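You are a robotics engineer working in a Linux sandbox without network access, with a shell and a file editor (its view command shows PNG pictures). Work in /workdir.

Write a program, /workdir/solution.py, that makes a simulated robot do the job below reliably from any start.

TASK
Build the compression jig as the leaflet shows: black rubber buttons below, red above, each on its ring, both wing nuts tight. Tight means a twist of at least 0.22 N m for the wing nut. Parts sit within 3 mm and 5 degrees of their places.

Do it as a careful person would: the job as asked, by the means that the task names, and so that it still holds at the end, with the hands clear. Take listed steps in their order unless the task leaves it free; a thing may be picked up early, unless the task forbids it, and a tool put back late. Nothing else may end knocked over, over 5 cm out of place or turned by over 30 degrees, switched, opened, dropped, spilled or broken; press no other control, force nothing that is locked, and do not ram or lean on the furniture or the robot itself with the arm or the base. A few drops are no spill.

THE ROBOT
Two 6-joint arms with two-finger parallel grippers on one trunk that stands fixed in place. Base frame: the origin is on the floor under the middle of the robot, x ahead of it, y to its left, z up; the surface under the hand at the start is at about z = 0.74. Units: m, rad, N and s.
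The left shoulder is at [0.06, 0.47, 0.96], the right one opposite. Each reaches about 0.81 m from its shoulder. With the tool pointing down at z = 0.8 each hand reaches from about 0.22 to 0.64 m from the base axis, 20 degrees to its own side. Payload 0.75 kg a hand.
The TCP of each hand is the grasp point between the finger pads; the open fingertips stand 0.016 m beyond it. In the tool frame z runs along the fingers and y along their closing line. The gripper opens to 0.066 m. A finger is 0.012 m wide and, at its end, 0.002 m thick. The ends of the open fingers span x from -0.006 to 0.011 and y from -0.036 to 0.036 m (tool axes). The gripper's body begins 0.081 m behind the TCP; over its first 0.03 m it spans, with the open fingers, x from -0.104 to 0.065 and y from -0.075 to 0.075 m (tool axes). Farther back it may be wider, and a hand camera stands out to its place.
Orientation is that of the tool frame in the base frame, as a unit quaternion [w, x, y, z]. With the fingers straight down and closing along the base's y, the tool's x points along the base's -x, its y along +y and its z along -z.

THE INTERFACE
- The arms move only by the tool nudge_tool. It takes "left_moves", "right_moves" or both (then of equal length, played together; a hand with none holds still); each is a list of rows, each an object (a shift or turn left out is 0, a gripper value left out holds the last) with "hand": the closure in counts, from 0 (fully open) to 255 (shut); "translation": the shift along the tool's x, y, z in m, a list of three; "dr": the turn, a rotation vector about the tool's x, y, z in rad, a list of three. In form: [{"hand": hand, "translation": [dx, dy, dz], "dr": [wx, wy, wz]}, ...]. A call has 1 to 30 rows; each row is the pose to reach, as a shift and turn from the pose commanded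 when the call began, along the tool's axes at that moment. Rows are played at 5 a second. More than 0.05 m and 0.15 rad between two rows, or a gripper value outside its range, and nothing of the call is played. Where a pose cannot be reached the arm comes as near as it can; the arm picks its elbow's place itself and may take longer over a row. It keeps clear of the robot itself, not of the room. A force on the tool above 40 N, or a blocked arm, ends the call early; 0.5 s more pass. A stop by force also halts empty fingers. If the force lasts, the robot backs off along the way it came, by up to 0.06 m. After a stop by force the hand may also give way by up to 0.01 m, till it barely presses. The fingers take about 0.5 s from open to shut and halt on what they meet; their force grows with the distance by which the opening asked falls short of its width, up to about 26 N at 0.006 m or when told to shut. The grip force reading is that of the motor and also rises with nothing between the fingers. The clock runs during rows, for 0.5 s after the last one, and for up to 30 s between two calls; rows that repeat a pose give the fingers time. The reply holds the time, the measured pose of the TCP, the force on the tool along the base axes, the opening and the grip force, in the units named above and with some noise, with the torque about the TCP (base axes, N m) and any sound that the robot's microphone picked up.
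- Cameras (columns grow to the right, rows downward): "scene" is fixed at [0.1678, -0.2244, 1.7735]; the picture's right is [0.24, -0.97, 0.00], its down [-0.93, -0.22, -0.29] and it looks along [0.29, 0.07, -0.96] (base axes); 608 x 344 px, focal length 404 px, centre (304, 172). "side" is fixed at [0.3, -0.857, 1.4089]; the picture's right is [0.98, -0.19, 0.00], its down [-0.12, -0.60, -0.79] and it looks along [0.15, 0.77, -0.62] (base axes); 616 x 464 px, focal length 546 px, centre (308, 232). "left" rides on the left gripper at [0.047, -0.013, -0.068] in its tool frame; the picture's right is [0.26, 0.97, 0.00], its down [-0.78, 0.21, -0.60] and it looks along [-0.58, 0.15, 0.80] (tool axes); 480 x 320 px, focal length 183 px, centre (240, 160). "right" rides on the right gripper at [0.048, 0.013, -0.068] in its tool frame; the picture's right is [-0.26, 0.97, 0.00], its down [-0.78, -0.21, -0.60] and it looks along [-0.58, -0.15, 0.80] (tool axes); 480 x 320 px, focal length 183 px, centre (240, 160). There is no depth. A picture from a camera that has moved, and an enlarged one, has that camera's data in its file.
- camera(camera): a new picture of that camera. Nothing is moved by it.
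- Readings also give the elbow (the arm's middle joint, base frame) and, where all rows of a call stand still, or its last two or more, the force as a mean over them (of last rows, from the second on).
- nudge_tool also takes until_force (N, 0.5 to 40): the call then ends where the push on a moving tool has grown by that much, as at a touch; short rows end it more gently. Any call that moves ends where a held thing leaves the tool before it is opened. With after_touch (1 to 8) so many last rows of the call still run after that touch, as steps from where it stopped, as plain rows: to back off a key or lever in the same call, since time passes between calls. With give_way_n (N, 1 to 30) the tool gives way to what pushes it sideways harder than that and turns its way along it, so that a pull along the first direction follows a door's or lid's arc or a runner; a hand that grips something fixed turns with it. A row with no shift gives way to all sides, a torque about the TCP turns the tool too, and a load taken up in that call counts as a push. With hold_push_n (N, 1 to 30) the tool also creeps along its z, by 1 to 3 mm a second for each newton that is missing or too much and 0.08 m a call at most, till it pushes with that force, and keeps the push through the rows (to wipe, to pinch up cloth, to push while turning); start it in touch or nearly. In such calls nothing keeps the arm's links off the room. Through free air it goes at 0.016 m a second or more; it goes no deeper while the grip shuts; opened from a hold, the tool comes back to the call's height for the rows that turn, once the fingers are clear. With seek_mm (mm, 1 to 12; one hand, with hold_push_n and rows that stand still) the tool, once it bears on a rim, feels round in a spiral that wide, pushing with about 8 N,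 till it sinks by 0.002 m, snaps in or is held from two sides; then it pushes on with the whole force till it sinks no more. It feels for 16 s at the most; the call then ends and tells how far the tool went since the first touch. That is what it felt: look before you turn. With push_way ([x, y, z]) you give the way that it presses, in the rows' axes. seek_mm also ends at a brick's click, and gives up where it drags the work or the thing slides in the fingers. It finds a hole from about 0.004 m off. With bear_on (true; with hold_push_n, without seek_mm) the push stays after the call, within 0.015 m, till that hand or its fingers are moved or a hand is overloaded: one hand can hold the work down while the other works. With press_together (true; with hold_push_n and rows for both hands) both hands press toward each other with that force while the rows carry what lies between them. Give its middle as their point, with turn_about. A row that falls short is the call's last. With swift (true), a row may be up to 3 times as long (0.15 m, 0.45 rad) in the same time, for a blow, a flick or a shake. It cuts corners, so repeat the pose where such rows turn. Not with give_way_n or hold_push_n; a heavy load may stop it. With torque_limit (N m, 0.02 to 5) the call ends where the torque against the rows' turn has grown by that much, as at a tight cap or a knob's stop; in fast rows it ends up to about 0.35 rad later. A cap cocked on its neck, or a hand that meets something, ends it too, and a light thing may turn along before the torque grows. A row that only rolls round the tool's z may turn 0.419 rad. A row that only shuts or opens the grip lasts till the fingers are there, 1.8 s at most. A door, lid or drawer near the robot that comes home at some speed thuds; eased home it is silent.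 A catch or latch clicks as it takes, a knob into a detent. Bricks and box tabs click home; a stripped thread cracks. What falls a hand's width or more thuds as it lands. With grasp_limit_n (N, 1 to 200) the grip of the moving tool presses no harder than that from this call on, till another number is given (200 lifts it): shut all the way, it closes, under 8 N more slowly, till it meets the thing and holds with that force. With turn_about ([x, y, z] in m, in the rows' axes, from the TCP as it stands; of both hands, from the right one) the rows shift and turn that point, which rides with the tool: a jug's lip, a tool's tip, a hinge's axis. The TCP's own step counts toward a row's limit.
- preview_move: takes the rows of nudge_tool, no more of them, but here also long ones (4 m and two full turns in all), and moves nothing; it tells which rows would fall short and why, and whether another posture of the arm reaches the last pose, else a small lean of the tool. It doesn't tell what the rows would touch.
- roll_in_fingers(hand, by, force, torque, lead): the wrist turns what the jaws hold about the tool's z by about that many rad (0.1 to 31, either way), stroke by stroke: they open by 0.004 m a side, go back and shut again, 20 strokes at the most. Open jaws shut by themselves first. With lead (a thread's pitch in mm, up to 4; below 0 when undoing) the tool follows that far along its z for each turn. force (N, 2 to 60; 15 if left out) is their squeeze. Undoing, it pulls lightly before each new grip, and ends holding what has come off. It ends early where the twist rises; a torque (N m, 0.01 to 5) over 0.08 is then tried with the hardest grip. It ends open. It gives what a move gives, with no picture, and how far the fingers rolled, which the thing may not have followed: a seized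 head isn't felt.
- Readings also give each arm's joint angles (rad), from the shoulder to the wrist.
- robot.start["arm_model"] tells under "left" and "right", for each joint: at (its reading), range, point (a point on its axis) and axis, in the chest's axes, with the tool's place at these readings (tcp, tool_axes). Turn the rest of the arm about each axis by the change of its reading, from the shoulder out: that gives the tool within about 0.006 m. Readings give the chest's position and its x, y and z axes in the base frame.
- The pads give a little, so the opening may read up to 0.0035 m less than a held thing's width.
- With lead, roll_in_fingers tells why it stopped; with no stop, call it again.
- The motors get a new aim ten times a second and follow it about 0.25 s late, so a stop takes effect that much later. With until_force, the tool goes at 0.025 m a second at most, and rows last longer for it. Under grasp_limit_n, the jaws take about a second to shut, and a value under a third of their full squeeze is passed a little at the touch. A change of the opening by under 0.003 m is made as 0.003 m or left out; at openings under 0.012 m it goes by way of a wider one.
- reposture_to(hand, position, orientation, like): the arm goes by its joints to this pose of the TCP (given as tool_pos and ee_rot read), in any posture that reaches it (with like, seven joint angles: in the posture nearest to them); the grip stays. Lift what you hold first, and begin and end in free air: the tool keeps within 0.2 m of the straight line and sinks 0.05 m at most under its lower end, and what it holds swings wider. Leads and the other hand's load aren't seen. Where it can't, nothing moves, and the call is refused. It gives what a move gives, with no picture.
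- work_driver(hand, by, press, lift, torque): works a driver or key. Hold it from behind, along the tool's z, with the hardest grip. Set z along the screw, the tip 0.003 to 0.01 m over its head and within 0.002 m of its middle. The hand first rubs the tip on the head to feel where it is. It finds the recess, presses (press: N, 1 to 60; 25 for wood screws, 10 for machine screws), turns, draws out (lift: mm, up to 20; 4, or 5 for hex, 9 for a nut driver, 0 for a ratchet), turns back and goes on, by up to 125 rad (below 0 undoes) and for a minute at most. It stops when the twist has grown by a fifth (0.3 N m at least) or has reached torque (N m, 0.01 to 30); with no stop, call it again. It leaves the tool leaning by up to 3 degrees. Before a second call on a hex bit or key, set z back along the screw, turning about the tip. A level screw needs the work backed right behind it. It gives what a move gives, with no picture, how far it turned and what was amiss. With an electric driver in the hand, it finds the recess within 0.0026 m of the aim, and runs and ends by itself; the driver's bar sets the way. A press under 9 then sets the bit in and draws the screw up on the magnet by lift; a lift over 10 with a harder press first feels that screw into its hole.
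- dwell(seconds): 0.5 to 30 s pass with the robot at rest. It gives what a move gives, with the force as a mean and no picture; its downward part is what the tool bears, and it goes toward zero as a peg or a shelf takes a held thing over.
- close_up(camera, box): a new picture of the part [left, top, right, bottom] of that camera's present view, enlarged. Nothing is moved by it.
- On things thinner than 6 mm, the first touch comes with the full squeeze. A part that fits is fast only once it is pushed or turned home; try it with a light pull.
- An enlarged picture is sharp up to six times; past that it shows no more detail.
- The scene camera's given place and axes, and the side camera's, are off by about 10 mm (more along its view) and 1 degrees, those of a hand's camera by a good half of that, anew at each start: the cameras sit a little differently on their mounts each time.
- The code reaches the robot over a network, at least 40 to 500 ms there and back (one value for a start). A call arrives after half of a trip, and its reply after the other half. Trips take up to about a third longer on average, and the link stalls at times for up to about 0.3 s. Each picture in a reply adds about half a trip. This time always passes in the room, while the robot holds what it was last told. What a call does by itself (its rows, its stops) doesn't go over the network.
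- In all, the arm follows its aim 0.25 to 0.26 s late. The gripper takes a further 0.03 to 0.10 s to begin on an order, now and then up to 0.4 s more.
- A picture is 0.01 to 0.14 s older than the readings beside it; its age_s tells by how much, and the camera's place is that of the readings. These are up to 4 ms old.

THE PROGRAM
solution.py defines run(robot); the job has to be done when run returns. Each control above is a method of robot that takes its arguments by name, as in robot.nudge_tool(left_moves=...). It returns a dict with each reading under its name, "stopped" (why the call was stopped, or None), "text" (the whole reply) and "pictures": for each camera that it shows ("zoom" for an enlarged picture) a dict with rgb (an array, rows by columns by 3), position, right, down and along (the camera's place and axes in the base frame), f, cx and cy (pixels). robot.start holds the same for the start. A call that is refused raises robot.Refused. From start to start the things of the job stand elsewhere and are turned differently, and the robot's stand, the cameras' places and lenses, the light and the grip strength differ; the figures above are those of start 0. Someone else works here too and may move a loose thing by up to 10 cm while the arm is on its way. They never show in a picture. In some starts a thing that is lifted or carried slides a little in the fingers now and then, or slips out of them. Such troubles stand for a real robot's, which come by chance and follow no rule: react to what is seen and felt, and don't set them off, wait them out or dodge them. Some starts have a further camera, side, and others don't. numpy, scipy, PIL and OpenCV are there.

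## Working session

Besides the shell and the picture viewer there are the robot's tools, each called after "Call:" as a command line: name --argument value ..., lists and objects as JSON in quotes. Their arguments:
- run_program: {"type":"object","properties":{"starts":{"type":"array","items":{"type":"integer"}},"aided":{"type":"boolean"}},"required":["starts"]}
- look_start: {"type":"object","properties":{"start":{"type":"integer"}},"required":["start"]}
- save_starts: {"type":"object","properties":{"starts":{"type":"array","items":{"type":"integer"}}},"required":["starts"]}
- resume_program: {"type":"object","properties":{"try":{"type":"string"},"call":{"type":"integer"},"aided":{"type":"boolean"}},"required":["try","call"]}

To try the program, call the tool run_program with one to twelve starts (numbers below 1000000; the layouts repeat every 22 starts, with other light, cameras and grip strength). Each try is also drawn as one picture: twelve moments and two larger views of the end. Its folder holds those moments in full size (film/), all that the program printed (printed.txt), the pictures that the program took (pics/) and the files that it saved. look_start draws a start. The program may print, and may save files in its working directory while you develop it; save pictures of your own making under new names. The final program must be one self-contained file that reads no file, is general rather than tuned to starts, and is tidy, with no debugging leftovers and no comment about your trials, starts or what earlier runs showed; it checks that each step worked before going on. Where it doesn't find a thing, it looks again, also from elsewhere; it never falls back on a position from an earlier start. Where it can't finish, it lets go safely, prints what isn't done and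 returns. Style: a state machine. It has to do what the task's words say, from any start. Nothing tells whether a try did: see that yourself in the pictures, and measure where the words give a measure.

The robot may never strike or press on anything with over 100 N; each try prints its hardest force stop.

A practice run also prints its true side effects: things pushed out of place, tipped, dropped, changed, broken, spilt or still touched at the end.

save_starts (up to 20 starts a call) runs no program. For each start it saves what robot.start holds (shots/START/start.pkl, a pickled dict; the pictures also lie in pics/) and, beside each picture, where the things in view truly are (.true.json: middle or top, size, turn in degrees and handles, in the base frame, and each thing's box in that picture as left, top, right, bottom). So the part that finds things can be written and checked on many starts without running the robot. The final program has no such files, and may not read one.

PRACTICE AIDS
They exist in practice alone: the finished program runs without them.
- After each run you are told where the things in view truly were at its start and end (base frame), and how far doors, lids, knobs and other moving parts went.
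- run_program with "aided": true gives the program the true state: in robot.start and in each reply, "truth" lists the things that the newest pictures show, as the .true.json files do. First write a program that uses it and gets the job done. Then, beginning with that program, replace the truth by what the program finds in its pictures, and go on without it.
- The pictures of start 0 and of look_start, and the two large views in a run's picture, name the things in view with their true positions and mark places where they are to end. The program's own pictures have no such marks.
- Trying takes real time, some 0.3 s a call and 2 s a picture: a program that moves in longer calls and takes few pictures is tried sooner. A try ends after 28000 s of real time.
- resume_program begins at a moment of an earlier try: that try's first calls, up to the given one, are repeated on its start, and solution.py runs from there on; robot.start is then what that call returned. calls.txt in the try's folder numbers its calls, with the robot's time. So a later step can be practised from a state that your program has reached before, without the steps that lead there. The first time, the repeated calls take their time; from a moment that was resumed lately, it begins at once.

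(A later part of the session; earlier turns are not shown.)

```bash
cd /workdir; cat src/80_build.py
```

```text
# ---------------------------------------------------------------- the state machine

PLATE_MASS = 0.5
MOST_SETBACKS = 30
BUTTON_TOLERANCES = np.array([1.25, 1.45, 1.65, 1.9, 2.2]) * MM
SEARCH_SPOTS = [(x, y, 0) for x in (-0.1, 0.1) for y in (-0.3, -0.1, 0.1, 0.3)]
THREAD_START, NEARLY_DOWN, NUT_TOUCH, NUT_SEAT = 53 * MM, 47.2 * MM, 45.55 * MM, 45 * MM
CLEAR_OF_WINGS, STROKE_END, WRIST_LIMIT, MOST_STROKES = 52 * MM, 50 * DEG, 155 * DEG, 70
FREE_TWIST, LEAST_TWIST, TIGHT_TWIST = 0.12, 0.30, 0.40
UP_THE_STUD, DOWN_THE_STUD, TIGHT = range(3)


class Thread:
    """Follows a nut down its stud. Its turns are counted, so that many sightings together give its height."""

    LEAD = THREAD_PITCH / (2 * PI)

    def __init__(self, seat, nut):
        self.seat, self.angle, self.stage, self.gauged = seat, yaw_of(nut), UP_THE_STUD, []
        self.gauge(nut[2, 3] - HUB_HEIGHT * MM)

    @property
    def height(self):
        return np.median(self.gauged[-9:]) + self.LEAD * self.angle

    def turn_to(self, height):
        return (self.height - height) / self.LEAD

    def turn(self, by):
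        self.angle -= by
        self.seat.pose = pose([*self.seat.place[:2], self.height + HUB_HEIGHT * MM], spin(2, self.angle))

    def face(self, yaw):
        """Takes in the turn that is seen; a nut lags behind the fingers rather than leads them."""
        self.turn(PI / 4 - (yaw - self.angle + PI / 4) % PI)

    def gauge(self, height):
        self.gauged.append(height - self.LEAD * self.angle)
        self.turn(0)


class Builder:
    """The state machine. Each state does one step, checks it and returns the next state.

    survey -> calibrate -> choose;  choose -> drag | fetch | search | finish;  fetch -> deliver;
    deliver -> set_down | seat;  seat -> screw | inspect;  drag, set_down, screw, inspect -> choose.
    A setback in any state leads to recover and a new survey, and too many of them to give_up.
    """

    def __init__(self, robot):
        self.robot, self.bench = robot, Bench(robot)
        self.arms = [Arm(robot, side) for side in ("left", "right")]
        self.chance = np.random.default_rng(0)
        self.parked, self.calibrated, self.threads = set(), False, {}
        self.route = self.wanted = self.load = self.planned = self.rest = self.pull = self.worker = None
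        self.failed_holds, self.corrected = [], []
        self.setbacks = self.drags = self.repeats = self.searches = self.strokes = 0

    def run(self):
        state = self.survey
        while state:
            try:
                state = state()
            except (Setback, self.robot.Refused) as setback:
                print(f"setback in {state.__name__}: {setback}")
                self.setbacks += 1
                state = self.recover if self.setbacks <= MOST_SETBACKS else self.give_up

    def note(self, trouble):
        """Counts a step that has to be repeated; too many of them for one part are a setback."""
        self.repeats += 1
        if self.repeats % 8 == 0:
            raise Setback(trouble)

    # moving about

    def cloud(self, arm, opening=None):
        carried = [self.load.points()] if self.load and self.load.arm is arm else []
        fingers = [finger_points(arm.width), finger_points(opening or arm.width)]
        return np.vstack(fingers + [body_points(arm.side)] + carried)

    def travel(self, arm, goal, opening=None):
        """Takes a hand to a pose over the bench, with the other one out of the way."""
        for other in self.arms:
            if other is not arm:
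                self.park(other)
        self.parked.discard(arm)
        self.fly(arm, goal, opening)

    def fly(self, arm, goal, opening=None):
        relief = self.bench.relief() if self.bench.base else Relief([Thing("beam", pose())])
        speed = dict(pace=0.022, turn=0.11) if self.load and self.load.arm is arm else dict(pace=0.035, turn=0.22)
        margin = (22 if self.calibrated else 50) * MM
        arm.travel(goal, relief, self.cloud(arm, opening), margin, opening=opening, **speed)

    def park(self, arm):
        if arm not in self.parked:
            side = -arm.chain.sign
            park = pose([0.22, 0.66 * side, 0.95], spin(2, 50 * DEG * side) @ DOWN)
            if self.load and self.load.arm is arm:
                park[:3, :3] = spin(2, arm.chain.sign * (arm.chain.inverse(park)[0] - arm.q[0])) @ arm.tool[:3, :3]
            self.fly(arm, park)
            self.parked.add(arm)

    def park_both(self):
        for arm in self.arms:
            self.park(arm)

    def nearest_arm(self, place):
        return min(self.arms, key=lambda arm: norm(arm.chain.shoulder - place))

    def rise(self, arm, by, **options):
        goal = shifted(arm.tool, UP * by)
        arm.go(arm.limited(arm.line(goal)), **options)

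    def let_go(self, rise):
        """Opens the fingers just clear of the load and draws them up."""
        arm, grip = self.load.arm, self.load.grip
        self.load, arm.payload = None, 0.0
        arm.play([arm.aim_for(arm.read)] * 3, max(grip.opening, arm.width + 6 * MM))
        self.rise(arm, rise, pace=0.014)

    # looking

    def obstructions(self, arm, tool):
        """What may hide the base from a hand: the parts on it and the hand's load."""
        carried = [(self.load.shape, tool @ self.load.held)] if self.load and self.load.arm is arm else []
        return [(thing.shape, thing.pose) for thing in self.bench.jig()] + carried

    def lookouts(self, arm, tool, opening, seats=()):
        """Poses near this one, and turned like it, from which the base and some seats are seen; the best first."""
        base, view, fingers = self.bench.base, View(arm.wide, pose()), finger_shapes(opening)[1]
        sideways = (0, -55, 55, -90, 90) if self.load and self.load.kind == "plate" else (0, -45, 45)
        shifts = np.array([(x, y, z) for x in range(-80, 81, 40) for y in sideways for z in (0, 30)]) * MM
        tools = shifted(np.tile(tool, (len(shifts), 1, 1)), shifts @ base.pose[:3, :3].T)
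        clear = self.bench.relief().clearance(carry(tools, self.cloud(arm, opening)), coarse=True) > 8 * MM
        q, ranked = arm.chain.inverse(tools), []
        for k in np.flatnonzero(arm.reaches(q) & clear):
            view.camera, view.blockers = tools[k] @ arm.mount, [(fingers, tools[k])]
            others = self.obstructions(arm, tools[k])
            points = view.outline(base.shape, base.pose, others, gap=0)[0]
            stud_tops = len(set(np.sign(points[points[:, 2] > (STUD_TOP - 2) * MM, 0])))
            extent = np.ptp(points[:, 0]) if len(points) else 0
            shares = [view.share_seen(seat.shape, base.pose @ seat.pose, others) for seat in seats]
            ranked.append((len(points) / 250 + 0.15 * stud_tops + 3 * extent - 2.5 * norm(shifts[k])
                           + 1.5 * min(shares, default=0) - 3 * max(ELBOW_BEND + 0.6 - q[k, 2], 0), k))
        return [tools[k] for _, k in sorted(ranked, reverse=True)] or [tool]

    def sight_base(self, arm, moved=0.0):
        """The pose of the base as this hand sees it; moved is how far it may have gone since it was last seen."""
        base, others = self.bench.base, self.obstructions(arm, arm.tool)
        view = arm.look(carry(base.pose, UP * 20 * MM), 0.1)
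        fit = best_fit(view, base.shape, [base.pose], 5 * MM, [1.5 * MM] * 3 + [0.25 * DEG] * 3, others, base.pose,
                       (6, 4, 3, 2, 2), tries=1, level=True)
        if moved or fit.trust < 0.7:
            reach = max(moved, 10 * MM)
            guesses = [twisted(base.pose, np.r_[0, 0, 0, 0, 0, k * reach / 0.4]) for k in sorted(range(-5, 6), key=abs)]
            spread = [6 * MM, 6 * MM, 1.5 * MM, 0.4 * DEG, 0.4 * DEG, 0.1]
            wider = best_fit(view, base.shape, guesses, reach, spread, others)
            fit = wider if moved or wider.evidence > fit.evidence + 0.1 * fit.count else fit
        if fit.trust < 0.5 or abs(fit.pose[2, 3] - BASE_TOP) > 7 * MM:
            raise Setback("the base is not where it was")
        base.pose = on_board(fit.pose)
        return fit.pose

    def sight_loose(self, arm, thing, again):
        """Updates the pose of a loose part from the hand camera, which may have seen it before.

        Returns how sure that pose is: nothing if the part is not there.
        """
        large = thing.kind == "plate"
        view = arm.look(thing.place, thing.shape.radius + 16 * MM)
        others = [(t.shape, t.pose) for t in [self.bench.base] + self.bench.jig() + self.bench.loose
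                  if t is not thing and norm(t.place - thing.place) < 0.2]
        others += [] if large else self.bench.see_rim(view, thing.place, others)
        ground, reaches = self.bench.ground(), (10, 6, 4, 3, 2)
        found = [locate(view, thing.kind, thing.place, (20 if large else 14) * MM, ground, others, reaches)]
        _, fit = found[0]
        if fit and norm(fit.pose[:3, 3] - thing.place) > 3 * MM:
            found.append(locate(view, thing.kind, fit.pose[:3, 3], 6 * MM, ground, others, reaches))
        if again:
            spread = [2 * MM, 2 * MM, MM, 0.06, 0.06, 0.06]
            fit = best_fit(view, thing.shape, [thing.pose], 6 * MM, spread, others, thing.pose, tries=2, level=True)
            found.append((fit.trust + 0.12 - discolouring(view, thing.kind, fit.pose, others), fit))
        _, fit = max(found, key=lambda entry: entry[0])
        fit = fit and fit.shaken()
        if not fit or fit.trust - discolouring(view, thing.kind, fit.pose, others) < 0.55:
            return 0.0
        corners, ray = carry(fit.pose, thing.shape.corners), fit.pose[:3, 3] - view.eye
        sunk = np.clip(np.quantile(ground.under(corners) - corners[:, 2], 0.9) - MM, 0, 4 * MM)
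        thing.pose = shifted(fit.pose, sunk * ray / ray[2] * (thing.kind == "nut"))
        return fit.trust * min(view.share_seen(thing.shape, fit.pose, others) + 0.4 + large, 1)

    def sight_seated(self, arm, base, seat):
        """The part that is on or near a seat, or None if none is to be seen there."""
        view = arm.look(carry(base, seat.place), seat.shape.radius + 10 * MM)
        others = [(s.shape, base @ s.pose) for s in self.bench.built if s is not seat] + [(SHAPES["base"], base)]
        guesses = [base @ seat.pose @ pose(R=R) for R in (headings(12, 180) if seat.kind == "nut" else [np.eye(3)])]
        spread = [4 * MM, 4 * MM, (0.3 if seat.kind in BUTTONS else 1.5) * MM, DEG, DEG, 0.2]
        fit = best_fit(view, seat.shape, guesses, (7 if seat.kind in BUTTONS else 2) * MM, spread, others, level=True)
        return Thing(seat.kind, fit.pose) if fit.trust > 0.55 else None

    def sight_stack(self, arm, base, seat):
        """The pose of the base, told from the top plate that hides it; it may have turned with the nut on this seat."""
        plate, stud = [s for s in self.bench.built if s.kind == "plate"][-1], pose(seat.place)
        view = arm.look(carry(base, seat.place * [0.6, 1, 0.8]), 70 * MM)
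        guesses = [base @ stud @ pose(R=R) @ inv(stud) @ plate.pose for R in spin(2, np.arange(0, -19, -3) * DEG)]
        others = [(s.shape, base @ s.pose) for s in self.bench.built if s.kind in ("washer", "nut")]
        spread = [3 * MM, 3 * MM, 1.5 * MM, 0.3 * DEG, 0.3 * DEG, 0.1]
        fit = best_fit(view, plate.shape, guesses, 8 * MM, spread, others, tries=4, level=True)
        if fit.trust < 0.5:
            raise Setback("the stack is not where it was")
        base = fit.pose @ inv(plate.pose)
        self.bench.base.pose = on_board(base)
        return base

    def sight_nut(self, arm, base, thread):
        """The pose of a nut on its stud, and how high its underside is, told from the stud that stands out of it."""
        seat = thread.seat
        guess = base @ seat.pose
        view = arm.look(guess[:3, 3], 28 * MM)
        turns = np.r_[0, -12, 12, -24, 24, 40:141:15] * DEG
        guesses = [guess @ pose(UP * rise * MM, R) for rise in (0, -4, -8) for R in spin(2, turns)]
        fit = best_fit(view, seat.shape, guesses, 4 * MM, [2 * MM, 2 * MM, 3 * MM, DEG, DEG, 0.3],
                       [(SHAPES["base"], base)], reaches=(10, 6, 4, 3, 2), tries=6)
        if fit.trust < 0.45:
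            raise Setback("the nut is not to be seen on its stud")
        thread.face(yaw_of(inv(base) @ fit.pose))
        nut = pose(fit.pose[:3, 3], base[:3, :3] @ seat.pose[:3, :3])
        stud = max((Fit([(view, SHAPES["stud"], [(seat.shape, nut)])], nut @ pose(UP * rise * MM),
                        [0.2 * MM, 0.2 * MM, MM, 1e-3, 1e-3, 1e-3], reaches=(3, 2, 2)) for rise in np.arange(1.5, 14)),
                   key=lambda fit: fit.trust)
        top = STUD_TOP * MM - (inv(nut) @ stud.pose)[2, 3] if stud.trust > 0.65 else (inv(base) @ nut)[2, 3]
        return nut, top - HUB_HEIGHT * MM

    # states

    def survey(self):
        self.park_both()
        self.bench.survey(self.load)
        if not self.calibrated:
            return self.calibrate
        if not self.load:
            return self.choose
        seat = self.bench.open_seats()[0]
        due = self.route.goal is not None and seat.kind == self.load.kind and not self.bench.strays()
        goal = self.bench.base.pose @ seat.pose if due else None
        self.route = Route(self.arms, self.bench, self.load.kind, goal, self.chance)
        return self.deliver

    def calibrate(self):
        calibration = Calibration(self.arms, self.bench.base.pose)
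        for arm in self.arms:
            tried, mounted = [], False
            while len(calibration.readings(arm)) < 6:
                if len(tried) == 12:
                    raise Setback(f"the {arm.side} hand does not see the base")
                self.travel(arm, calibration.next_view(arm, self.bench.relief(), tried))
                tried.append(arm.q)
                mounted = mounted or fit_mount(arm)
                if mounted:
                    calibration.add_view(arm)
                    self.bench.register(calibration.base)
        self.calibrated = True
        return self.choose

    def choose(self):
        """Decides what comes next: sliding the base within reach, clearing its way, or the next part."""
        seats = self.bench.open_seats()
        if not seats:
            return self.screw if any(thread.stage != TIGHT for thread in self.threads.values()) else self.finish
        site = Site(self.arms, self.bench)
        if site.shortfall(site.start) > (8 * MM if self.bench.built or self.drags > 4 else 0) and self.drags < 9:
            return self.plan_drag(site)
        kind, goal = seats[0].kind, self.bench.base.pose @ seats[0].pose
        if self.bench.strays():
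            self.wanted = [min(self.bench.strays(), key=lambda thing: norm(thing.place - goal[:3, 3]))]
            goal = goal if self.wanted[0].kind == kind else None
        else:
            self.wanted = [thing for thing in self.bench.loose if thing.kind == kind]
        if not self.wanted:
            return self.search
        self.route = Route(self.arms, self.bench, self.wanted[0].kind, goal, self.chance, ignore=self.wanted)
< truncated lines 286-293 >
...ench, self.wanted[0].kind, None, self.chance,
                                   [Thing("base", base_at(state)) for state in states])
                if np.isfinite(self.route.pick(self.wanted[0])[0]):
                    return self.fetch
            elif hold:
                self.pull = (*hold, ends[0], shifts[0])
                return self.drag
        self.drags += 1
        raise Setback("no way is found to slide the base within reach")

    def drag(self):
        """Takes the base by a stud and slides it over the board."""
        arm, tool, end, shift = self.pull
        base, stud = self.bench.base, [end * STUD_X * MM, 0, 0]
        self.drags += 1
        expected = carry(base.pose, stud)
        self.travel(arm, shifted(tool, UP * 75 * MM), STUD_GRIP.opening)
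        self.sight_base(arm)
        tool = shifted(tool, carry(base.pose, stud) - expected)
        arm.settle(shifted(tool, UP * 75 * MM), within=2.5 * MM, height=6 * MM)
        arm.move(tool, pace=0.014)
        arm.settle(tool, within=1.5 * MM, height=3 * MM)
        if not 3 * MM < arm.shut(STUD_GRIP.force) < 12 * MM:
            raise Setback("the stud is not between the fingers")
        start = arm.tool
        goal = shifted(start, np.r_[shift + 5 * MM * unit(shift), 0])
        arm.follow(arm.limited(arm.line(goal)), pace=0.006, free=False)
        arm.play([arm.aim_for(arm.read)] * 2)
        arm.grip(STUD_GRIP.opening)
        state = state_of(base.pose)
        base.pose = base_at(dragged(state, end, (arm.tool - start)[:2, 3], Site.TRAILS[0]))
        self.rise(arm, 75 * MM, pace=0.014)
        self.sight_base(arm, 40 * MM)
        return self.choose

    def fetch(self):
        """Looks at a wanted part from close by, and from elsewhere if that leaves doubt, and picks it up."""
        seen, sure, vantages = None, 1.0, 0
        for _ in range(8):
            plans = [(*self.route.pick(thing, self.failed_holds, seen), thing) for thing in self.wanted]
            cost, arm, grip, tool, thing = min(plans, key=lambda plan: plan[0])
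            if np.isfinite(cost) and sure and (vantages or sure > 0.7 and lean_of(tool) < 37 * DEG):
                step = difference(hover(tool), arm.tool)
                if seen is arm and norm(step[:3]) < 20 * MM and norm(step[3:]) < 22 * DEG:
                    break
                self.travel(arm, hover(tool), grip.opening)
            elif vantages < 1 + bool(seen):
                arm, vantages = arm or self.nearest_arm(thing.place), vantages + 1
                views = viewpoints(arm, thing.place, self.bench.relief(), 25 * MM)
                if not len(views):
                    raise Setback(f"the {thing.kind} is out of reach")
                self.travel(arm, views[self.chance.integers(min(len(views), 10 * vantages))], FULL_OPENING)
            else:
                self.bench.decoys.append(thing.place.copy())
                raise Setback(f"the {thing.kind} " + ("cannot be gripped as it lies" if sure else "is not there"))
            sure, self.wanted = self.sight_loose(arm, thing, seen is not None), [thing]
            seen = arm if sure else seen
        else:
            raise Setback(f"no way is found to pick up the {thing.kind}")
        self.failed_holds.append(tool)
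        self.take(arm, grip, tool, thing)
        self.failed_holds.pop()
        return self.deliver

    def take(self, arm, grip, tool, thing):
        over = thing.corners[:, 2].max() + 4 * MM - carry(tool, grip.fingers)[:, 2].min()
        arm.move(shifted(tool, UP * over), pace=0.014, opening=grip.opening)
        arm.settle(shifted(tool, UP * over), within=1.2 * MM, height=3 * MM)
        low = shifted(tool, -UP * grip.press)
        arm.move(low, pace=0.006, free=False)
        arm.settle(low, within=1.3 * MM, height=1.0 * MM + grip.press / 2, tries=2, free=False)
        if arm.miss(tool, FINGERTIP)[2] > 1.5 * MM - grip.press / 2:
            arm.nudge(shifted(low, -UP * MM), FINGERTIP, SHORT_REACH, free=False)
        if arm.miss(tool, FINGERTIP)[2] > 3.5 * MM:
            raise Setback(f"the fingers do not get down to the {thing.kind}")
        arm.shut(grip.force)
        load = Load(arm, grip, thing)
        if not load.is_held():
            raise Setback(f"the fingers have missed the {thing.kind}")
        self.load, arm.payload = load, PLATE_MASS * (thing.kind == "plate")
        self.bench.loose.remove(thing)
        self.rise(arm, 35 * MM, pace=0.01)
        load.sight()

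    def deliver(self):
        """Decides whether the load goes to its seat, or down on the board to be gripped anew."""
        load = self.load
        self.planned, self.rest = self.route.put(load.arm, load.grip, load.held, load.doubts < 3)
        return self.seat if self.rest is None else self.set_down

    def set_down(self):
        load, arm = self.load, self.load.arm
        self.travel(arm, shifted(self.planned, UP * 30 * MM))
        load.sight()
        part = self.planned @ load.held
        lowest = min(carry(part, load.shape.corners)[:, 2].min(), carry(self.planned, load.grip.fingers)[:, 2].min())
        tool = shifted(self.planned, np.r_[(self.rest - part)[:2, 3], BOARD_TOP - lowest])
        arm.move(shifted(tool, UP * 6 * MM), pace=0.012)
        arm.move(shifted(tool, -UP * MM), pace=0.003, free=False)
        if arm.miss(tool, FINGERTIP)[2] > 1.5 * MM:
            arm.nudge(shifted(tool, -UP * MM), FINGERTIP, SHORT_REACH, free=False)
        thing = Thing(load.kind, pose([*load.pose[:2, 3], self.rest[2, 3]], self.rest[:3, :3]))
        self.bench.loose.append(thing)
        self.let_go(HOVER)
        self.note(f"the {thing.kind} does not come to lie as it should")
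        if self.route.goal is None:
            return self.choose
        self.wanted = [thing]
        return self.fetch

    def seat(self):
        """Brings the load over its seat, and sets it on its ring or slips it down its stud."""
        load, arm, seat = self.load, self.load.arm, self.bench.open_seats()[0]
        clear = 12 * MM if seat.kind in BUTTONS else STUD_TOP * MM - seat.corners[:, 2].min()
        self.travel(arm, self.lookouts(arm, shifted(self.planned, UP * (clear + 22 * MM)), arm.width)[0])
        seen = load.sight(self.bench.base)
        seating = Seating(load, self.sight_base(arm), seat, self.planned)
        if not seen or norm(difference(seating.tool(0), self.planned)[3:]) > 12 * DEG:
            load.doubts += 1
            return self.deliver
        if norm(seating.miss()[:2]) > 8 * MM:
            self.travel(arm, seating.tool(clear + 12 * MM))
        if seat.kind in BUTTONS:
            seating.set_on_ring()
        else:
            seating.slip_on(clear)
            seating.slide_down((THREAD_START - seat.corners[:, 2].min()) * (seat.kind == "nut"))
        if seat.kind == "nut":
            self.threads[seat] = Thread(seat, inv(seating.base) @ load.pose)
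        self.let_go(max(BASE_TOP + (STUD_TOP + 14) * MM - carry(arm.tool, FINGERTIP)[2], 35 * MM))
        self.bench.built.append(seat)
        self.worker = arm
        return self.inspect

    def inspect(self):
        """Checks the part that was set last, and its neighbours if it is a button; strays count as loose again.

        Buttons may shift under the plates, so they have to start nearer to their rings than the task asks.
        """
        arm, bench, last = self.worker, self.bench, self.bench.built[-1]
        unseen = [seat for seat in bench.built if seat.kind == last.kind] if last.kind in BUTTONS else [last]
        tried = []
        while unseen and len(tried) < 3:
            lookouts = self.lookouts(arm, arm.tool, FULL_OPENING, unseen)
            tried.append(next((T for T in lookouts if all(norm(T - t) > 35 * MM for t in tried)), lookouts[0]))
            self.travel(arm, tried[-1], FULL_OPENING)
            base = self.sight_base(arm)
            for seat, thing in [(seat, self.sight_seated(arm, base, seat)) for seat in unseen]:
                if thing:
                    unseen.remove(seat)
                    off = norm((carry(inv(base), thing.place) - seat.place)[:2])
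                    if seat.kind in BUTTONS and off > BUTTON_TOLERANCES.take(self.corrected.count(seat), mode="clip"):
                        self.corrected.append(seat)
                        bench.built.remove(seat)
                        bench.loose.append(thing)
        if unseen:
            bench.built = [seat for seat in bench.built if seat not in unseen]
            raise Setback(f"the {last.kind} is not to be seen on its seat")
        if last not in bench.built and self.corrected.count(last) > len(BUTTON_TOLERANCES):
            raise Setback(f"the {last.kind} button does not stay on its ring")
        self.repeats = 0
        return self.choose

    def screw(self):
        """Turns a nut by half turns: the first one down to its washer, the second one tight, then the first one tight.

        Squeezed buttons creep while a hand works on the jig, the more so between plates that are not level.
        In this order the plates stay level and the squeeze comes only with the last two strokes.
        """
        thread = min(self.threads.values(), key=lambda thread: thread.stage)
        floor = NUT_TOUCH if all(other.stage == UP_THE_STUD for other in self.threads.values()) else -np.inf
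        seat, hub, base = thread.seat, GRIPS["nut"][0], self.bench.base.pose
        arm = self.nearest_arm(carry(base, seat.place))

        def wrist(tool):
            return arm.chain.sign * arm.chain.inverse(tool)[..., 5]

        def hold(nut, near=None):
            """The grip on the hub with the wrist nearest to an angle, or to where it is."""
            tools = hub.candidates(nut[None], np.zeros(1))[0]
            return tools[abs(wrist(tools) - (wrist(arm.tool) if near is None else near)).argmin()]

        self.travel(arm, shifted(hold(base @ seat.pose, PI / 2 - WRIST_LIMIT), UP * 32 * MM), CLEAR_OF_WINGS)
        base = self.sight_stack(arm, base, seat)
        arm.move(hold(self.sight_nut(arm, base, thread)[0]), pace=0.008)
        while self.strokes < MOST_STROKES:
            self.strokes += 1
            nut, height = self.sight_nut(arm, base, thread)
            thread.gauge(height)
            base = shifted(base, nut[:3, 3] - carry(base, seat.place))
            arm.settle(hold(nut), within=0.8 * MM, height=1.2 * MM, tries=3)
            if not -5 * MM < arm.shut(hub.force) - hub.width < 3 * MM:
                raise Setback("the hub of the nut is not between the fingers")
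            low = min(height, thread.height) < NEARLY_DOWN
            if not low:
                arm.nudge(shifted(arm.tool, -UP * 0.8 * MM), FINGERTIP, SHORT_REACH, free=False)
            tight, base = self.stroke(arm, base, thread, 18 * DEG if low else PI, floor)
            arm.play([arm.aim_for(arm.read)] * 3, CLEAR_OF_WINGS)
            if tight or thread.turn_to(floor) < 3 * DEG:
                self.rise(arm, 35 * MM, pace=0.014)
                if thread.height > NUT_SEAT + 3 * MM:
                    raise Setback("the nut jams before it is down")
                thread.stage = TIGHT if tight else DOWN_THE_STUD
                return self.choose
            arm.roll(wrist(hold(base @ seat.pose, PI / 2 - WRIST_LIMIT)) - wrist(arm.tool))
        return self.give_up

    def stroke(self, arm, base, thread, step, floor):
        """Turns the held nut step by step, no lower than the floor; while it resists, up to the wrist's limit.

        Returns whether it has come tight, and the pose of the base, which turns along under too much twist.
        """
        twists, heading, slip = [0.0] * 3, yaw_of(base), 0.0
        while True:
            end = WRIST_LIMIT if max(twists[-3:]) > FREE_TWIST else STROKE_END
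            room = min(end - arm.chain.sign * arm.q[5], thread.turn_to(floor))
            if room < 3 * DEG:
                return False, base
            angle = min(room, 6 * DEG if slip > 5 * DEG or max(twists) > TIGHT_TWIST else step)
            arm.roll(angle)
            thread.turn(angle)
            twists.append(arm.reading("wrist_torque")[2] - np.median(arm.free_twists))
            if max(twists[-3:]) <= FREE_TWIST:
                arm.free_twists.append(arm.reading("wrist_torque")[2])
                continue
            base = self.sight_stack(arm, base, thread.seat)
            slip = wrap(heading - yaw_of(base))
            if sorted(twists)[-2] > (TIGHT_TWIST if slip < 15 * DEG else LEAST_TWIST):
                return True, base
            if slip > 30 * DEG:
                raise Setback("the base turns before the nut is tight")

    def search(self):
        """Looks over the board with a hand camera, a few places at a time, for a part that has not been found."""
        kind, views = self.bench.open_seats()[0].kind, []
        spots = [self.bench.base.place, *carry(self.bench.board.pose, SEARCH_SPOTS)]
        for _ in range(3):
            spot = spots[self.searches % len(spots)]
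            self.searches += 1
            arm = self.nearest_arm(spot)
            for tool in viewpoints(arm, spot, self.bench.relief(), 30 * MM)[:1]:
                self.travel(arm, tool, FULL_OPENING)
                views.append(arm.look(spot, 0.3))
        self.park_both()
        self.bench.survey(None, views)
        if not any(thing.kind == kind for thing in self.bench.loose):
            raise Setback(f"a {kind} is not to be found")
        return self.choose

    def recover(self):
        """Gets both hands clear, keeping a load that is still held."""
        if self.load and not self.load.is_held():
            self.load.arm.payload, self.load = 0.0, None
        for arm in self.arms:
            if arm not in self.parked:
                if not (self.load and self.load.arm is arm):
                    arm.grip(max(arm.opening, arm.width + 10 * MM))
                if arm.tool[2, 3] < 0.855:
                    self.rise(arm, min(0.87 - arm.tool[2, 3], 90 * MM), pace=0.012)
        return self.survey

    def finish(self):
        self.park_both()
        print("the jig is built and both wing nuts are tight")

    def give_up(self):
        """Puts down what is held, gets the hands clear and tells what is left undone."""
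        for step in (self.recover, self.unload, self.recover, self.park_both):
            try:
                step()
            except (Setback, self.robot.Refused) as setback:
                print(f"setback in giving up: {setback}")
        undone = [f"set a {seat.kind}" for seat in self.bench.open_seats()]
        tight = sum(thread.stage == TIGHT for thread in self.threads.values())
        print("not done:", ", ".join(undone + ["tighten a nut"] * (len(STUDS) - tight)))

    def unload(self):
        if self.load:
            self.route = Route(self.arms, self.bench, self.load.kind, None, self.chance)
            self.deliver()()


def run(robot):
    Builder(robot).run()
```

```bash
cd /workdir; sed -n 1120,1200p runs/048_start236/trace.txt | cut -c1-220; ls runs/048_start236 | grep -i "seated_nut\|snap" | tail -20; tail -5 runs/048_start236/printed.txt
```

```text
snap0819.pkl
snap0832.pkl
snap0845.pkl
snap0858.pkl
snap0871.pkl
snap0884.pkl
snap0897.pkl
snap0910.pkl
snap0923.pkl
snap0936.pkl
snap0949.pkl
snap0962.pkl
snap0975.pkl
snap0988.pkl
snap1001.pkl
snap1014.pkl
snap1027.pkl
snap1040.pkl
snap1053.pkl
snap1066.pkl
setback in fetch: the nut is not there
setback in fetch: the nut is not there
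setback in fetch: the nut is not there
setback in fetch: the nut is not there
setback in fetch: the nut is not there
```

```bash
cd /workdir; cat src/30_view.py
```

```text
# ---------------------------------------------------------------- shapes

SKIN = 0.12 * MM


def straight(a, b, spacing):
    """Points and tangents along a straight edge."""
    count = int(norm(b - a) / spacing) + 1
    return np.c_[a + (b - a) * (np.arange(count)[:, None] + 0.5) / count, np.tile(unit(b - a), (count, 1))]


def circle(centre, radius, spacing):
    """Points and tangents round a level circle."""
    count = max(int(2 * PI * radius / spacing), 16)
    R = spin(2, np.arange(count) * 2 * PI / count)
    return np.c_[centre + radius * R[..., 0], R[..., 1]]


class Drum:
    """An upright cylinder, perhaps with a bore."""

    def __init__(self, radius, low, high, x=0.0, bore=0.0):
        self.radius, self.low, self.high, self.bore = radius * MM, low * MM, high * MM, bore * MM
        self.foot = np.array([x * MM, 0, 0])
        self.corners = np.vstack([circle(self.foot + UP * z, self.radius, 1)[:, :3] for z in (self.low, self.high)])

    def edges(self, eye, spacing):
        found = [circle(self.foot + UP * z, self.radius, spacing) for z in (self.low, self.high)]
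        if self.bore:
            found += [circle(self.foot + UP * z, self.bore, spacing) for z in (self.low, self.high)]
        to_eye = (eye - self.foot) * [1, 1, 0]
        if norm(to_eye) > self.radius:
            half = np.arccos(self.radius / norm(to_eye))
            for R in spin(2, [half, -half]):
                side = self.foot + self.radius * R @ unit(to_eye)
                found.append(straight(side + UP * self.low, side + UP * self.high, spacing))
        return np.vstack(found)

    def hides(self, eye, points):
        start, rays = eye - self.foot, points - eye + 1e-12
        a, b = (rays[:, :2] ** 2).sum(1), rays[:, :2] @ start[:2]
        root = np.sqrt(np.maximum(b * b - a * (start[:2] @ start[:2] - (self.radius - SKIN) ** 2), 0))
        caps = (np.array([[self.low + SKIN], [self.high - SKIN]]) - start[2]) / rays[:, 2]
        enter = np.maximum(np.maximum((-b - root) / a, caps.min(0)), 0)
        return enter < np.minimum(np.minimum((-b + root) / a, caps.max(0)), 1)


class Block:
    """A convex solid between two polygons with matching corners."""

    def __init__(self, first, second):
        first, second = np.array(first, float) * MM, np.array(second, float) * MM
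        self.corners = np.vstack([first, second])
        self.faces = np.unique(ConvexHull(self.corners).equations.round(9), axis=0)
        self.lines = [pair for a, b in ((first, np.roll(first, 1, 0)), (second, np.roll(second, 1, 0)),
                                        (first, second)) for pair in zip(a, b)]

    @staticmethod
    def box(length, width, low, high, middle=0.0):
        corners = np.array([[1, 1], [-1, 1], [-1, -1], [1, -1]]) * [length / 2, width / 2] + [middle, 0]
        return Block(np.c_[corners, [low] * 4], np.c_[corners, [high] * 4])

    def edges(self, eye, spacing):
        return np.vstack([straight(a, b, spacing) for a, b in self.lines])

    def hides(self, eye, points):
        slope = (points - eye) @ self.faces[:, :3].T + 1e-15
        crossing = -(self.faces[:, :3] @ eye + self.faces[:, 3] + SKIN) / slope
        return np.where(slope < 0, crossing, 0).max(1) < np.where(slope > 0, crossing, 1).min(1).clip(None, 1)


class Shape:
    """Solids, with circles drawn on them (centre, radius, whether a dark line) and loose lines."""

    def __init__(self, solids, circles=(), lines=()):
        self.solids, self.circles, self.lines = solids, circles, lines
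        self.corners = np.vstack([s.corners for s in solids] + [np.array(line) for line in lines])
        self.radius = norm(self.corners, axis=1).max()

    def hides(self, eye, points):
        hidden = np.zeros(len(points), bool)
        for solid in self.solids:
            hidden |= solid.hides(eye, points)
        return hidden

    def outline(self, eye, spacing):
        """Rows of point, tangent and dark-line flag for all the edges that the eye can see."""
        found = [(s.edges(eye, spacing), 0) for s in self.solids]
        found += [(straight(a, b, spacing), 0) for a, b in self.lines]
        found += [(circle(np.array(c) * MM, r * MM, spacing), dark) for c, r, dark in self.circles]
        rows = np.vstack([np.c_[edge, np.full(len(edge), dark)] for edge, dark in found])
        return rows[~self.hides(eye, rows[:, :3])]


def finger_shapes(width):
    """The fingers at this opening: the edges that the hand camera sees, and solids that hide things."""
    lines, solids = [], []
    for mirror in (np.array([1, 1, 1]), np.array([1, -1, 1])):
        y = width / MM / 2 + 0.44
        near, far = np.array([-1.6, y, 15.05]), np.array([8.4, y, 15.05])
        outer = far + [0, 1.6, 0]
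        chain = [near + 50 * np.array([-.363, .101, -1]), near, far, outer, outer + 34 * np.array([.191, .462, -1])]
        lines += [(a * mirror * MM, b * mirror * MM) for a, b in zip(chain, chain[1:])]
        tip = np.array([[-2.3, y - 0.8, 15.6], [9.1, y - 0.8, 15.6], [9.1, y + 2.4, 15.6], [-2.3, y + 2.4, 15.6]])
        root = np.array([[-25, y + 5, -45], [21, y + 5, -45], [21, y + 31, -45], [-25, y + 31, -45]])
        solids.append(Block(tip * mirror, root * mirror))
    return Shape([], lines=lines), Shape(solids)


# ---------------------------------------------------------------- pictures

def zoom_box(wide, centre, radius):
    """The part of a camera's whole picture that holds a ball, given in the camera's frame."""
    rows, columns = wide["rgb"].shape[:2]
    depth = max(centre[2], 0.02)
    u, v = wide["f"] * centre[:2] / depth + [wide["cx"], wide["cy"]]
    half = np.clip(wide["f"] * radius * norm(centre) / depth ** 2, rows / 11, rows / 2)
    wide_half = half * columns / rows
    u, v = np.clip(u, wide_half, columns - wide_half), np.clip(v, half, rows - half)
    return [int(u - wide_half), int(v - half), int(u + wide_half), int(v + half)]


def sample(image, pixels):
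    flat = pixels.astype(np.float32).reshape(len(pixels), -1, 2)
    values = cv2.remap(image, flat[..., 0], flat[..., 1], cv2.INTER_LINEAR, borderMode=cv2.BORDER_REPLICATE)
    return values.reshape(pixels.shape[:-1] + image.shape[2:])


class View:
    """A picture, the pose of its camera and the things (shape, pose) that may hide others in it."""

    def __init__(self, picture, camera, blockers=()):
        self.rgb, self.camera, self.blockers = picture["rgb"], camera, list(blockers)
        self.f, self.centre = picture["f"], np.array([picture["cx"], picture["cy"]]) - 0.5
        self.size = np.array(self.rgb.shape[1::-1])
        self.log = cv2.GaussianBlur(np.log(self.rgb.astype(np.float32) + 25), (0, 0), 0.7)
        self.maps = {}

    @property
    def eye(self):
        return self.camera[:3, 3]

    def pixels(self, points):
        local = (points - self.eye) @ self.camera[:3, :3]
        return local[..., :2] / np.maximum(local[..., 2:], 1e-3) * self.f + self.centre

    def ray(self, pixel):
        return self.camera[:3, :3] @ np.r_[(pixel - self.centre) / self.f, 1]

    def pixel_size(self, point):
        return max((point - self.eye) @ self.camera[:3, 2], 0.03) / self.f

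    def hit(self, pixel, level):
        """Where the ray through a pixel meets a level plane."""
        ray = self.ray(pixel)
        return self.eye + ray * (level - self.eye[2]) / ray[2]

    def inside(self, pixels, border=3):
        return ((pixels > border) & (pixels < self.size - 1 - border)).all(-1)

    def hidden(self, points, others=()):
        hidden = np.zeros(len(points), bool)
        for shape, T in self.blockers + list(others):
            back = inv(T)
            hidden |= shape.hides(carry(back, self.eye), carry(back, points))
        return hidden

    def outline(self, shape, T, others=(), gap=5):
        """The visible edges of a shape: points on it, their pixels, normals and dark-line flags."""
        spacing = max(gap * self.pixel_size(T[:3, 3]), shape.radius / 40)
        rows = shape.outline(carry(inv(T), self.eye), spacing)
        points = carry(T, rows[:, :3])
        pixels = self.pixels(points)
        along = unit(self.pixels(points + 1e-4 * rows[:, 3:6] @ T[:3, :3].T) - pixels)
        keep = self.inside(pixels) & ~self.hidden(points, others)
        return rows[keep, :3], pixels[keep], (along[:, ::-1] * [1, -1])[keep], rows[keep, 6] > 0

    def share_seen(self, shape, T, others):
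        """The share of a shape's outline that is in the picture and not hidden."""
        points = carry(T, shape.outline(carry(inv(T), self.eye), shape.radius / 5)[:, :3])
        return np.mean(self.inside(self.pixels(points), 15) & ~self.hidden(points, others))

    def nearest_edges(self, pixels, normals, dark, reach):
        """For each pixel the offset along its normal to the best edge nearby, and whether there is one."""
        offsets = np.arange(-2 * np.ceil(reach) - 4, 2 * np.ceil(reach) + 5) / 2
        strip = sample(self.log, pixels[:, None] + normals[:, None] * offsets[:, None])
        grey = strip.mean(-1)
        line = 2 * np.maximum(np.minimum(grey[:, 8:], grey[:, :-8]) - grey[:, 4:-4], 0)
        strength = np.where(dark[:, None], line, norm(strip[:, 6:-2] - strip[:, 2:-6], axis=-1))
        offsets = offsets[4:-4]
        peaks = np.zeros_like(strength)
        middle = strength[:, 1:-1]
        peaks[:, 1:-1] = middle * (middle >= strength[:, 2:]) * (middle >= strength[:, :-2])
        best = (np.sqrt(peaks) * np.exp(-0.5 * (offsets / (0.8 * reach)) ** 2)).argmax(1)
        top = peaks[np.arange(len(best)), best]
        weights = np.maximum(strength - 0.6 * top[:, None], 0) * (abs(offsets - offsets[best, None]) < 1.6)
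        return (weights * offsets).sum(1) / (weights.sum(1) + 1e-9), top > 0.05

    def edge_maps(self, shrink):
        """How much like an edge each place looks, for eight directions of the normal."""
        if shrink not in self.maps:
            small = cv2.GaussianBlur(self.log, (0, 0), 0.4 * shrink)[::shrink, ::shrink]
            dy, dx = np.gradient(small, axis=(0, 1))
            maps = np.array([norm(dx * np.cos(a) + dy * np.sin(a), axis=-1) for a in np.arange(8) * PI / 8])
            maps = np.maximum(maps - 1.2 * np.roll(maps, 4, 0), 0).astype(np.float32)
            self.maps[shrink] = np.array([cv2.GaussianBlur(m / (m + 0.06), (0, 0), 0.7) for m in maps])
        return self.maps[shrink]

    def search(self, shape, guesses, reach, others=(), level=True, shrink=None):
        """Slides each guessed pose over the picture by up to reach (m); returns (score, pose), best first."""
        size = self.pixel_size(guesses[0][:3, 3])
        shrink = shrink or int(np.clip(shape.radius / size / 22, 1, 4))
        span = int(min(reach / size, 400) / shrink) + 1
        maps = np.pad(self.edge_maps(shrink), ((0, 0), (span, span + 1), (span, span + 1)), constant_values=0.08)
        found = []
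        for T in guesses:
            _, pixels, normals, _ = self.outline(shape, T, others, gap=2 * shrink + 1)
            if len(pixels) < 12:
                continue
            bins = np.round(np.arctan2(normals[:, 1], normals[:, 0]) / PI * 8).astype(int) % 8
            votes = sum(maps[k, v:v + 2 * span + 1, u:u + 2 * span + 1]
                        for k, (u, v) in zip(bins, np.round(pixels / shrink).astype(int)))
            v, u = np.unravel_index(votes.argmax(), votes.shape)
            to_thing = T[:3, 3] - self.eye
            ray = self.ray(self.pixels(T[:3, 3]) + shrink * (np.array([u, v]) - span))
            way = UP if level else self.camera[:3, 2]
            if (to_thing @ way) * (ray @ way) > 0:
                found.append((votes.max() / (len(pixels) + 15),
                              shifted(T, ray * (to_thing @ way) / (ray @ way) - to_thing)))
        return sorted(found, key=lambda entry: -entry[0])


class Fit:
    """The pose at which a shape's edges lie best on the edges in some views.

    sights holds (view, shape, other things); spread says how far (m, rad) the pose may stray from anchor.
    """

    def __init__(self, sights, start, spread, anchor=None, reaches=(8, 5, 3, 2)):
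        anchor = start if anchor is None else anchor
        self.task = sights, spread, anchor
        prior = np.diag(1 / np.asarray(spread, float) ** 2)
        self.pose, self.support, self.count, self.information = start, 0.0, 0, np.zeros((6, 6))
        for reach in reaches:
            matches = [m for m in (self.match(*sight, reach) for sight in sights) if m]
            if not matches:
                return
            found = np.concatenate([m[4] for m in matches])
            for _ in range(3):
                miss, J = map(np.concatenate, zip(*[self.misses(*m[:4]) for m in matches]))
                weights = found / (1 + (miss / (0.22 * reach)) ** 2) * min(1, 40 * len(matches) / len(miss)) / 0.16
                self.information = J.T @ (J * weights[:, None])
                pull = J.T @ (weights * miss) + prior @ difference(self.pose, anchor)
                self.pose = twisted(self.pose, -np.linalg.solve(self.information + prior, pull))
            self.count = len(miss)
            tolerance = max(1.2, 0.25 * MM / sights[0][0].pixel_size(self.pose[:3, 3]))
            self.support = float(np.mean(found * np.clip(1.5 - 0.75 * abs(miss) / tolerance, 0, 1)))

    @property
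    def trust(self):
        """The share of the shape's edges that were found, marked down where few of them are in view."""
        return self.support * self.count / (self.count + 6)

    @property
    def evidence(self):
        """For weighing poses against each other: one that hides its edges gains nothing by it."""
        return self.count * (self.support - 0.4)

    def shaken(self):
        """This fit, or a better one close by: a fit may lock on the wrong one of two close edges."""
        sights, spread, anchor = self.task
        size, best = sights[0][1].radius, self
        jolts = np.diag(np.minimum([1.5 * MM] * 3 + [3 * MM / size] * 3, spread))[[0, 1, 3, 4, 5]]
        for _ in range(2):
            if 0.3 < best.trust < 0.8:
                starts = [twisted(best.pose, jolt) for jolt in np.vstack([np.zeros(6), jolts, -jolts])]
                best = max([best] + [Fit(sights, T, spread, anchor, (6, 4, 3, 2)) for T in starts],
                           key=lambda fit: fit.evidence)
        return best

    def match(self, view, shape, others, reach):
        points, pixels, normals, dark = view.outline(shape, self.pose, others)
        if len(points) < 8:
            return None
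        offsets, found = view.nearest_edges(pixels, normals, dark, reach)
        return view, points, pixels + normals * offsets[:, None], normals, found

    def misses(self, view, points, targets, normals):
        arms = points @ self.pose[:3, :3].T
        local = (arms + self.pose[:3, 3] - view.eye) @ view.camera[:3, :3]
        flat = local[:, :2] / local[:, 2:]
        slope = np.c_[normals, -(normals * flat).sum(1)] * view.f / local[:, 2:] @ view.camera[:3, :3].T
        return ((flat * view.f + view.centre - targets) * normals).sum(1), np.c_[slope, np.cross(arms, slope)]
```

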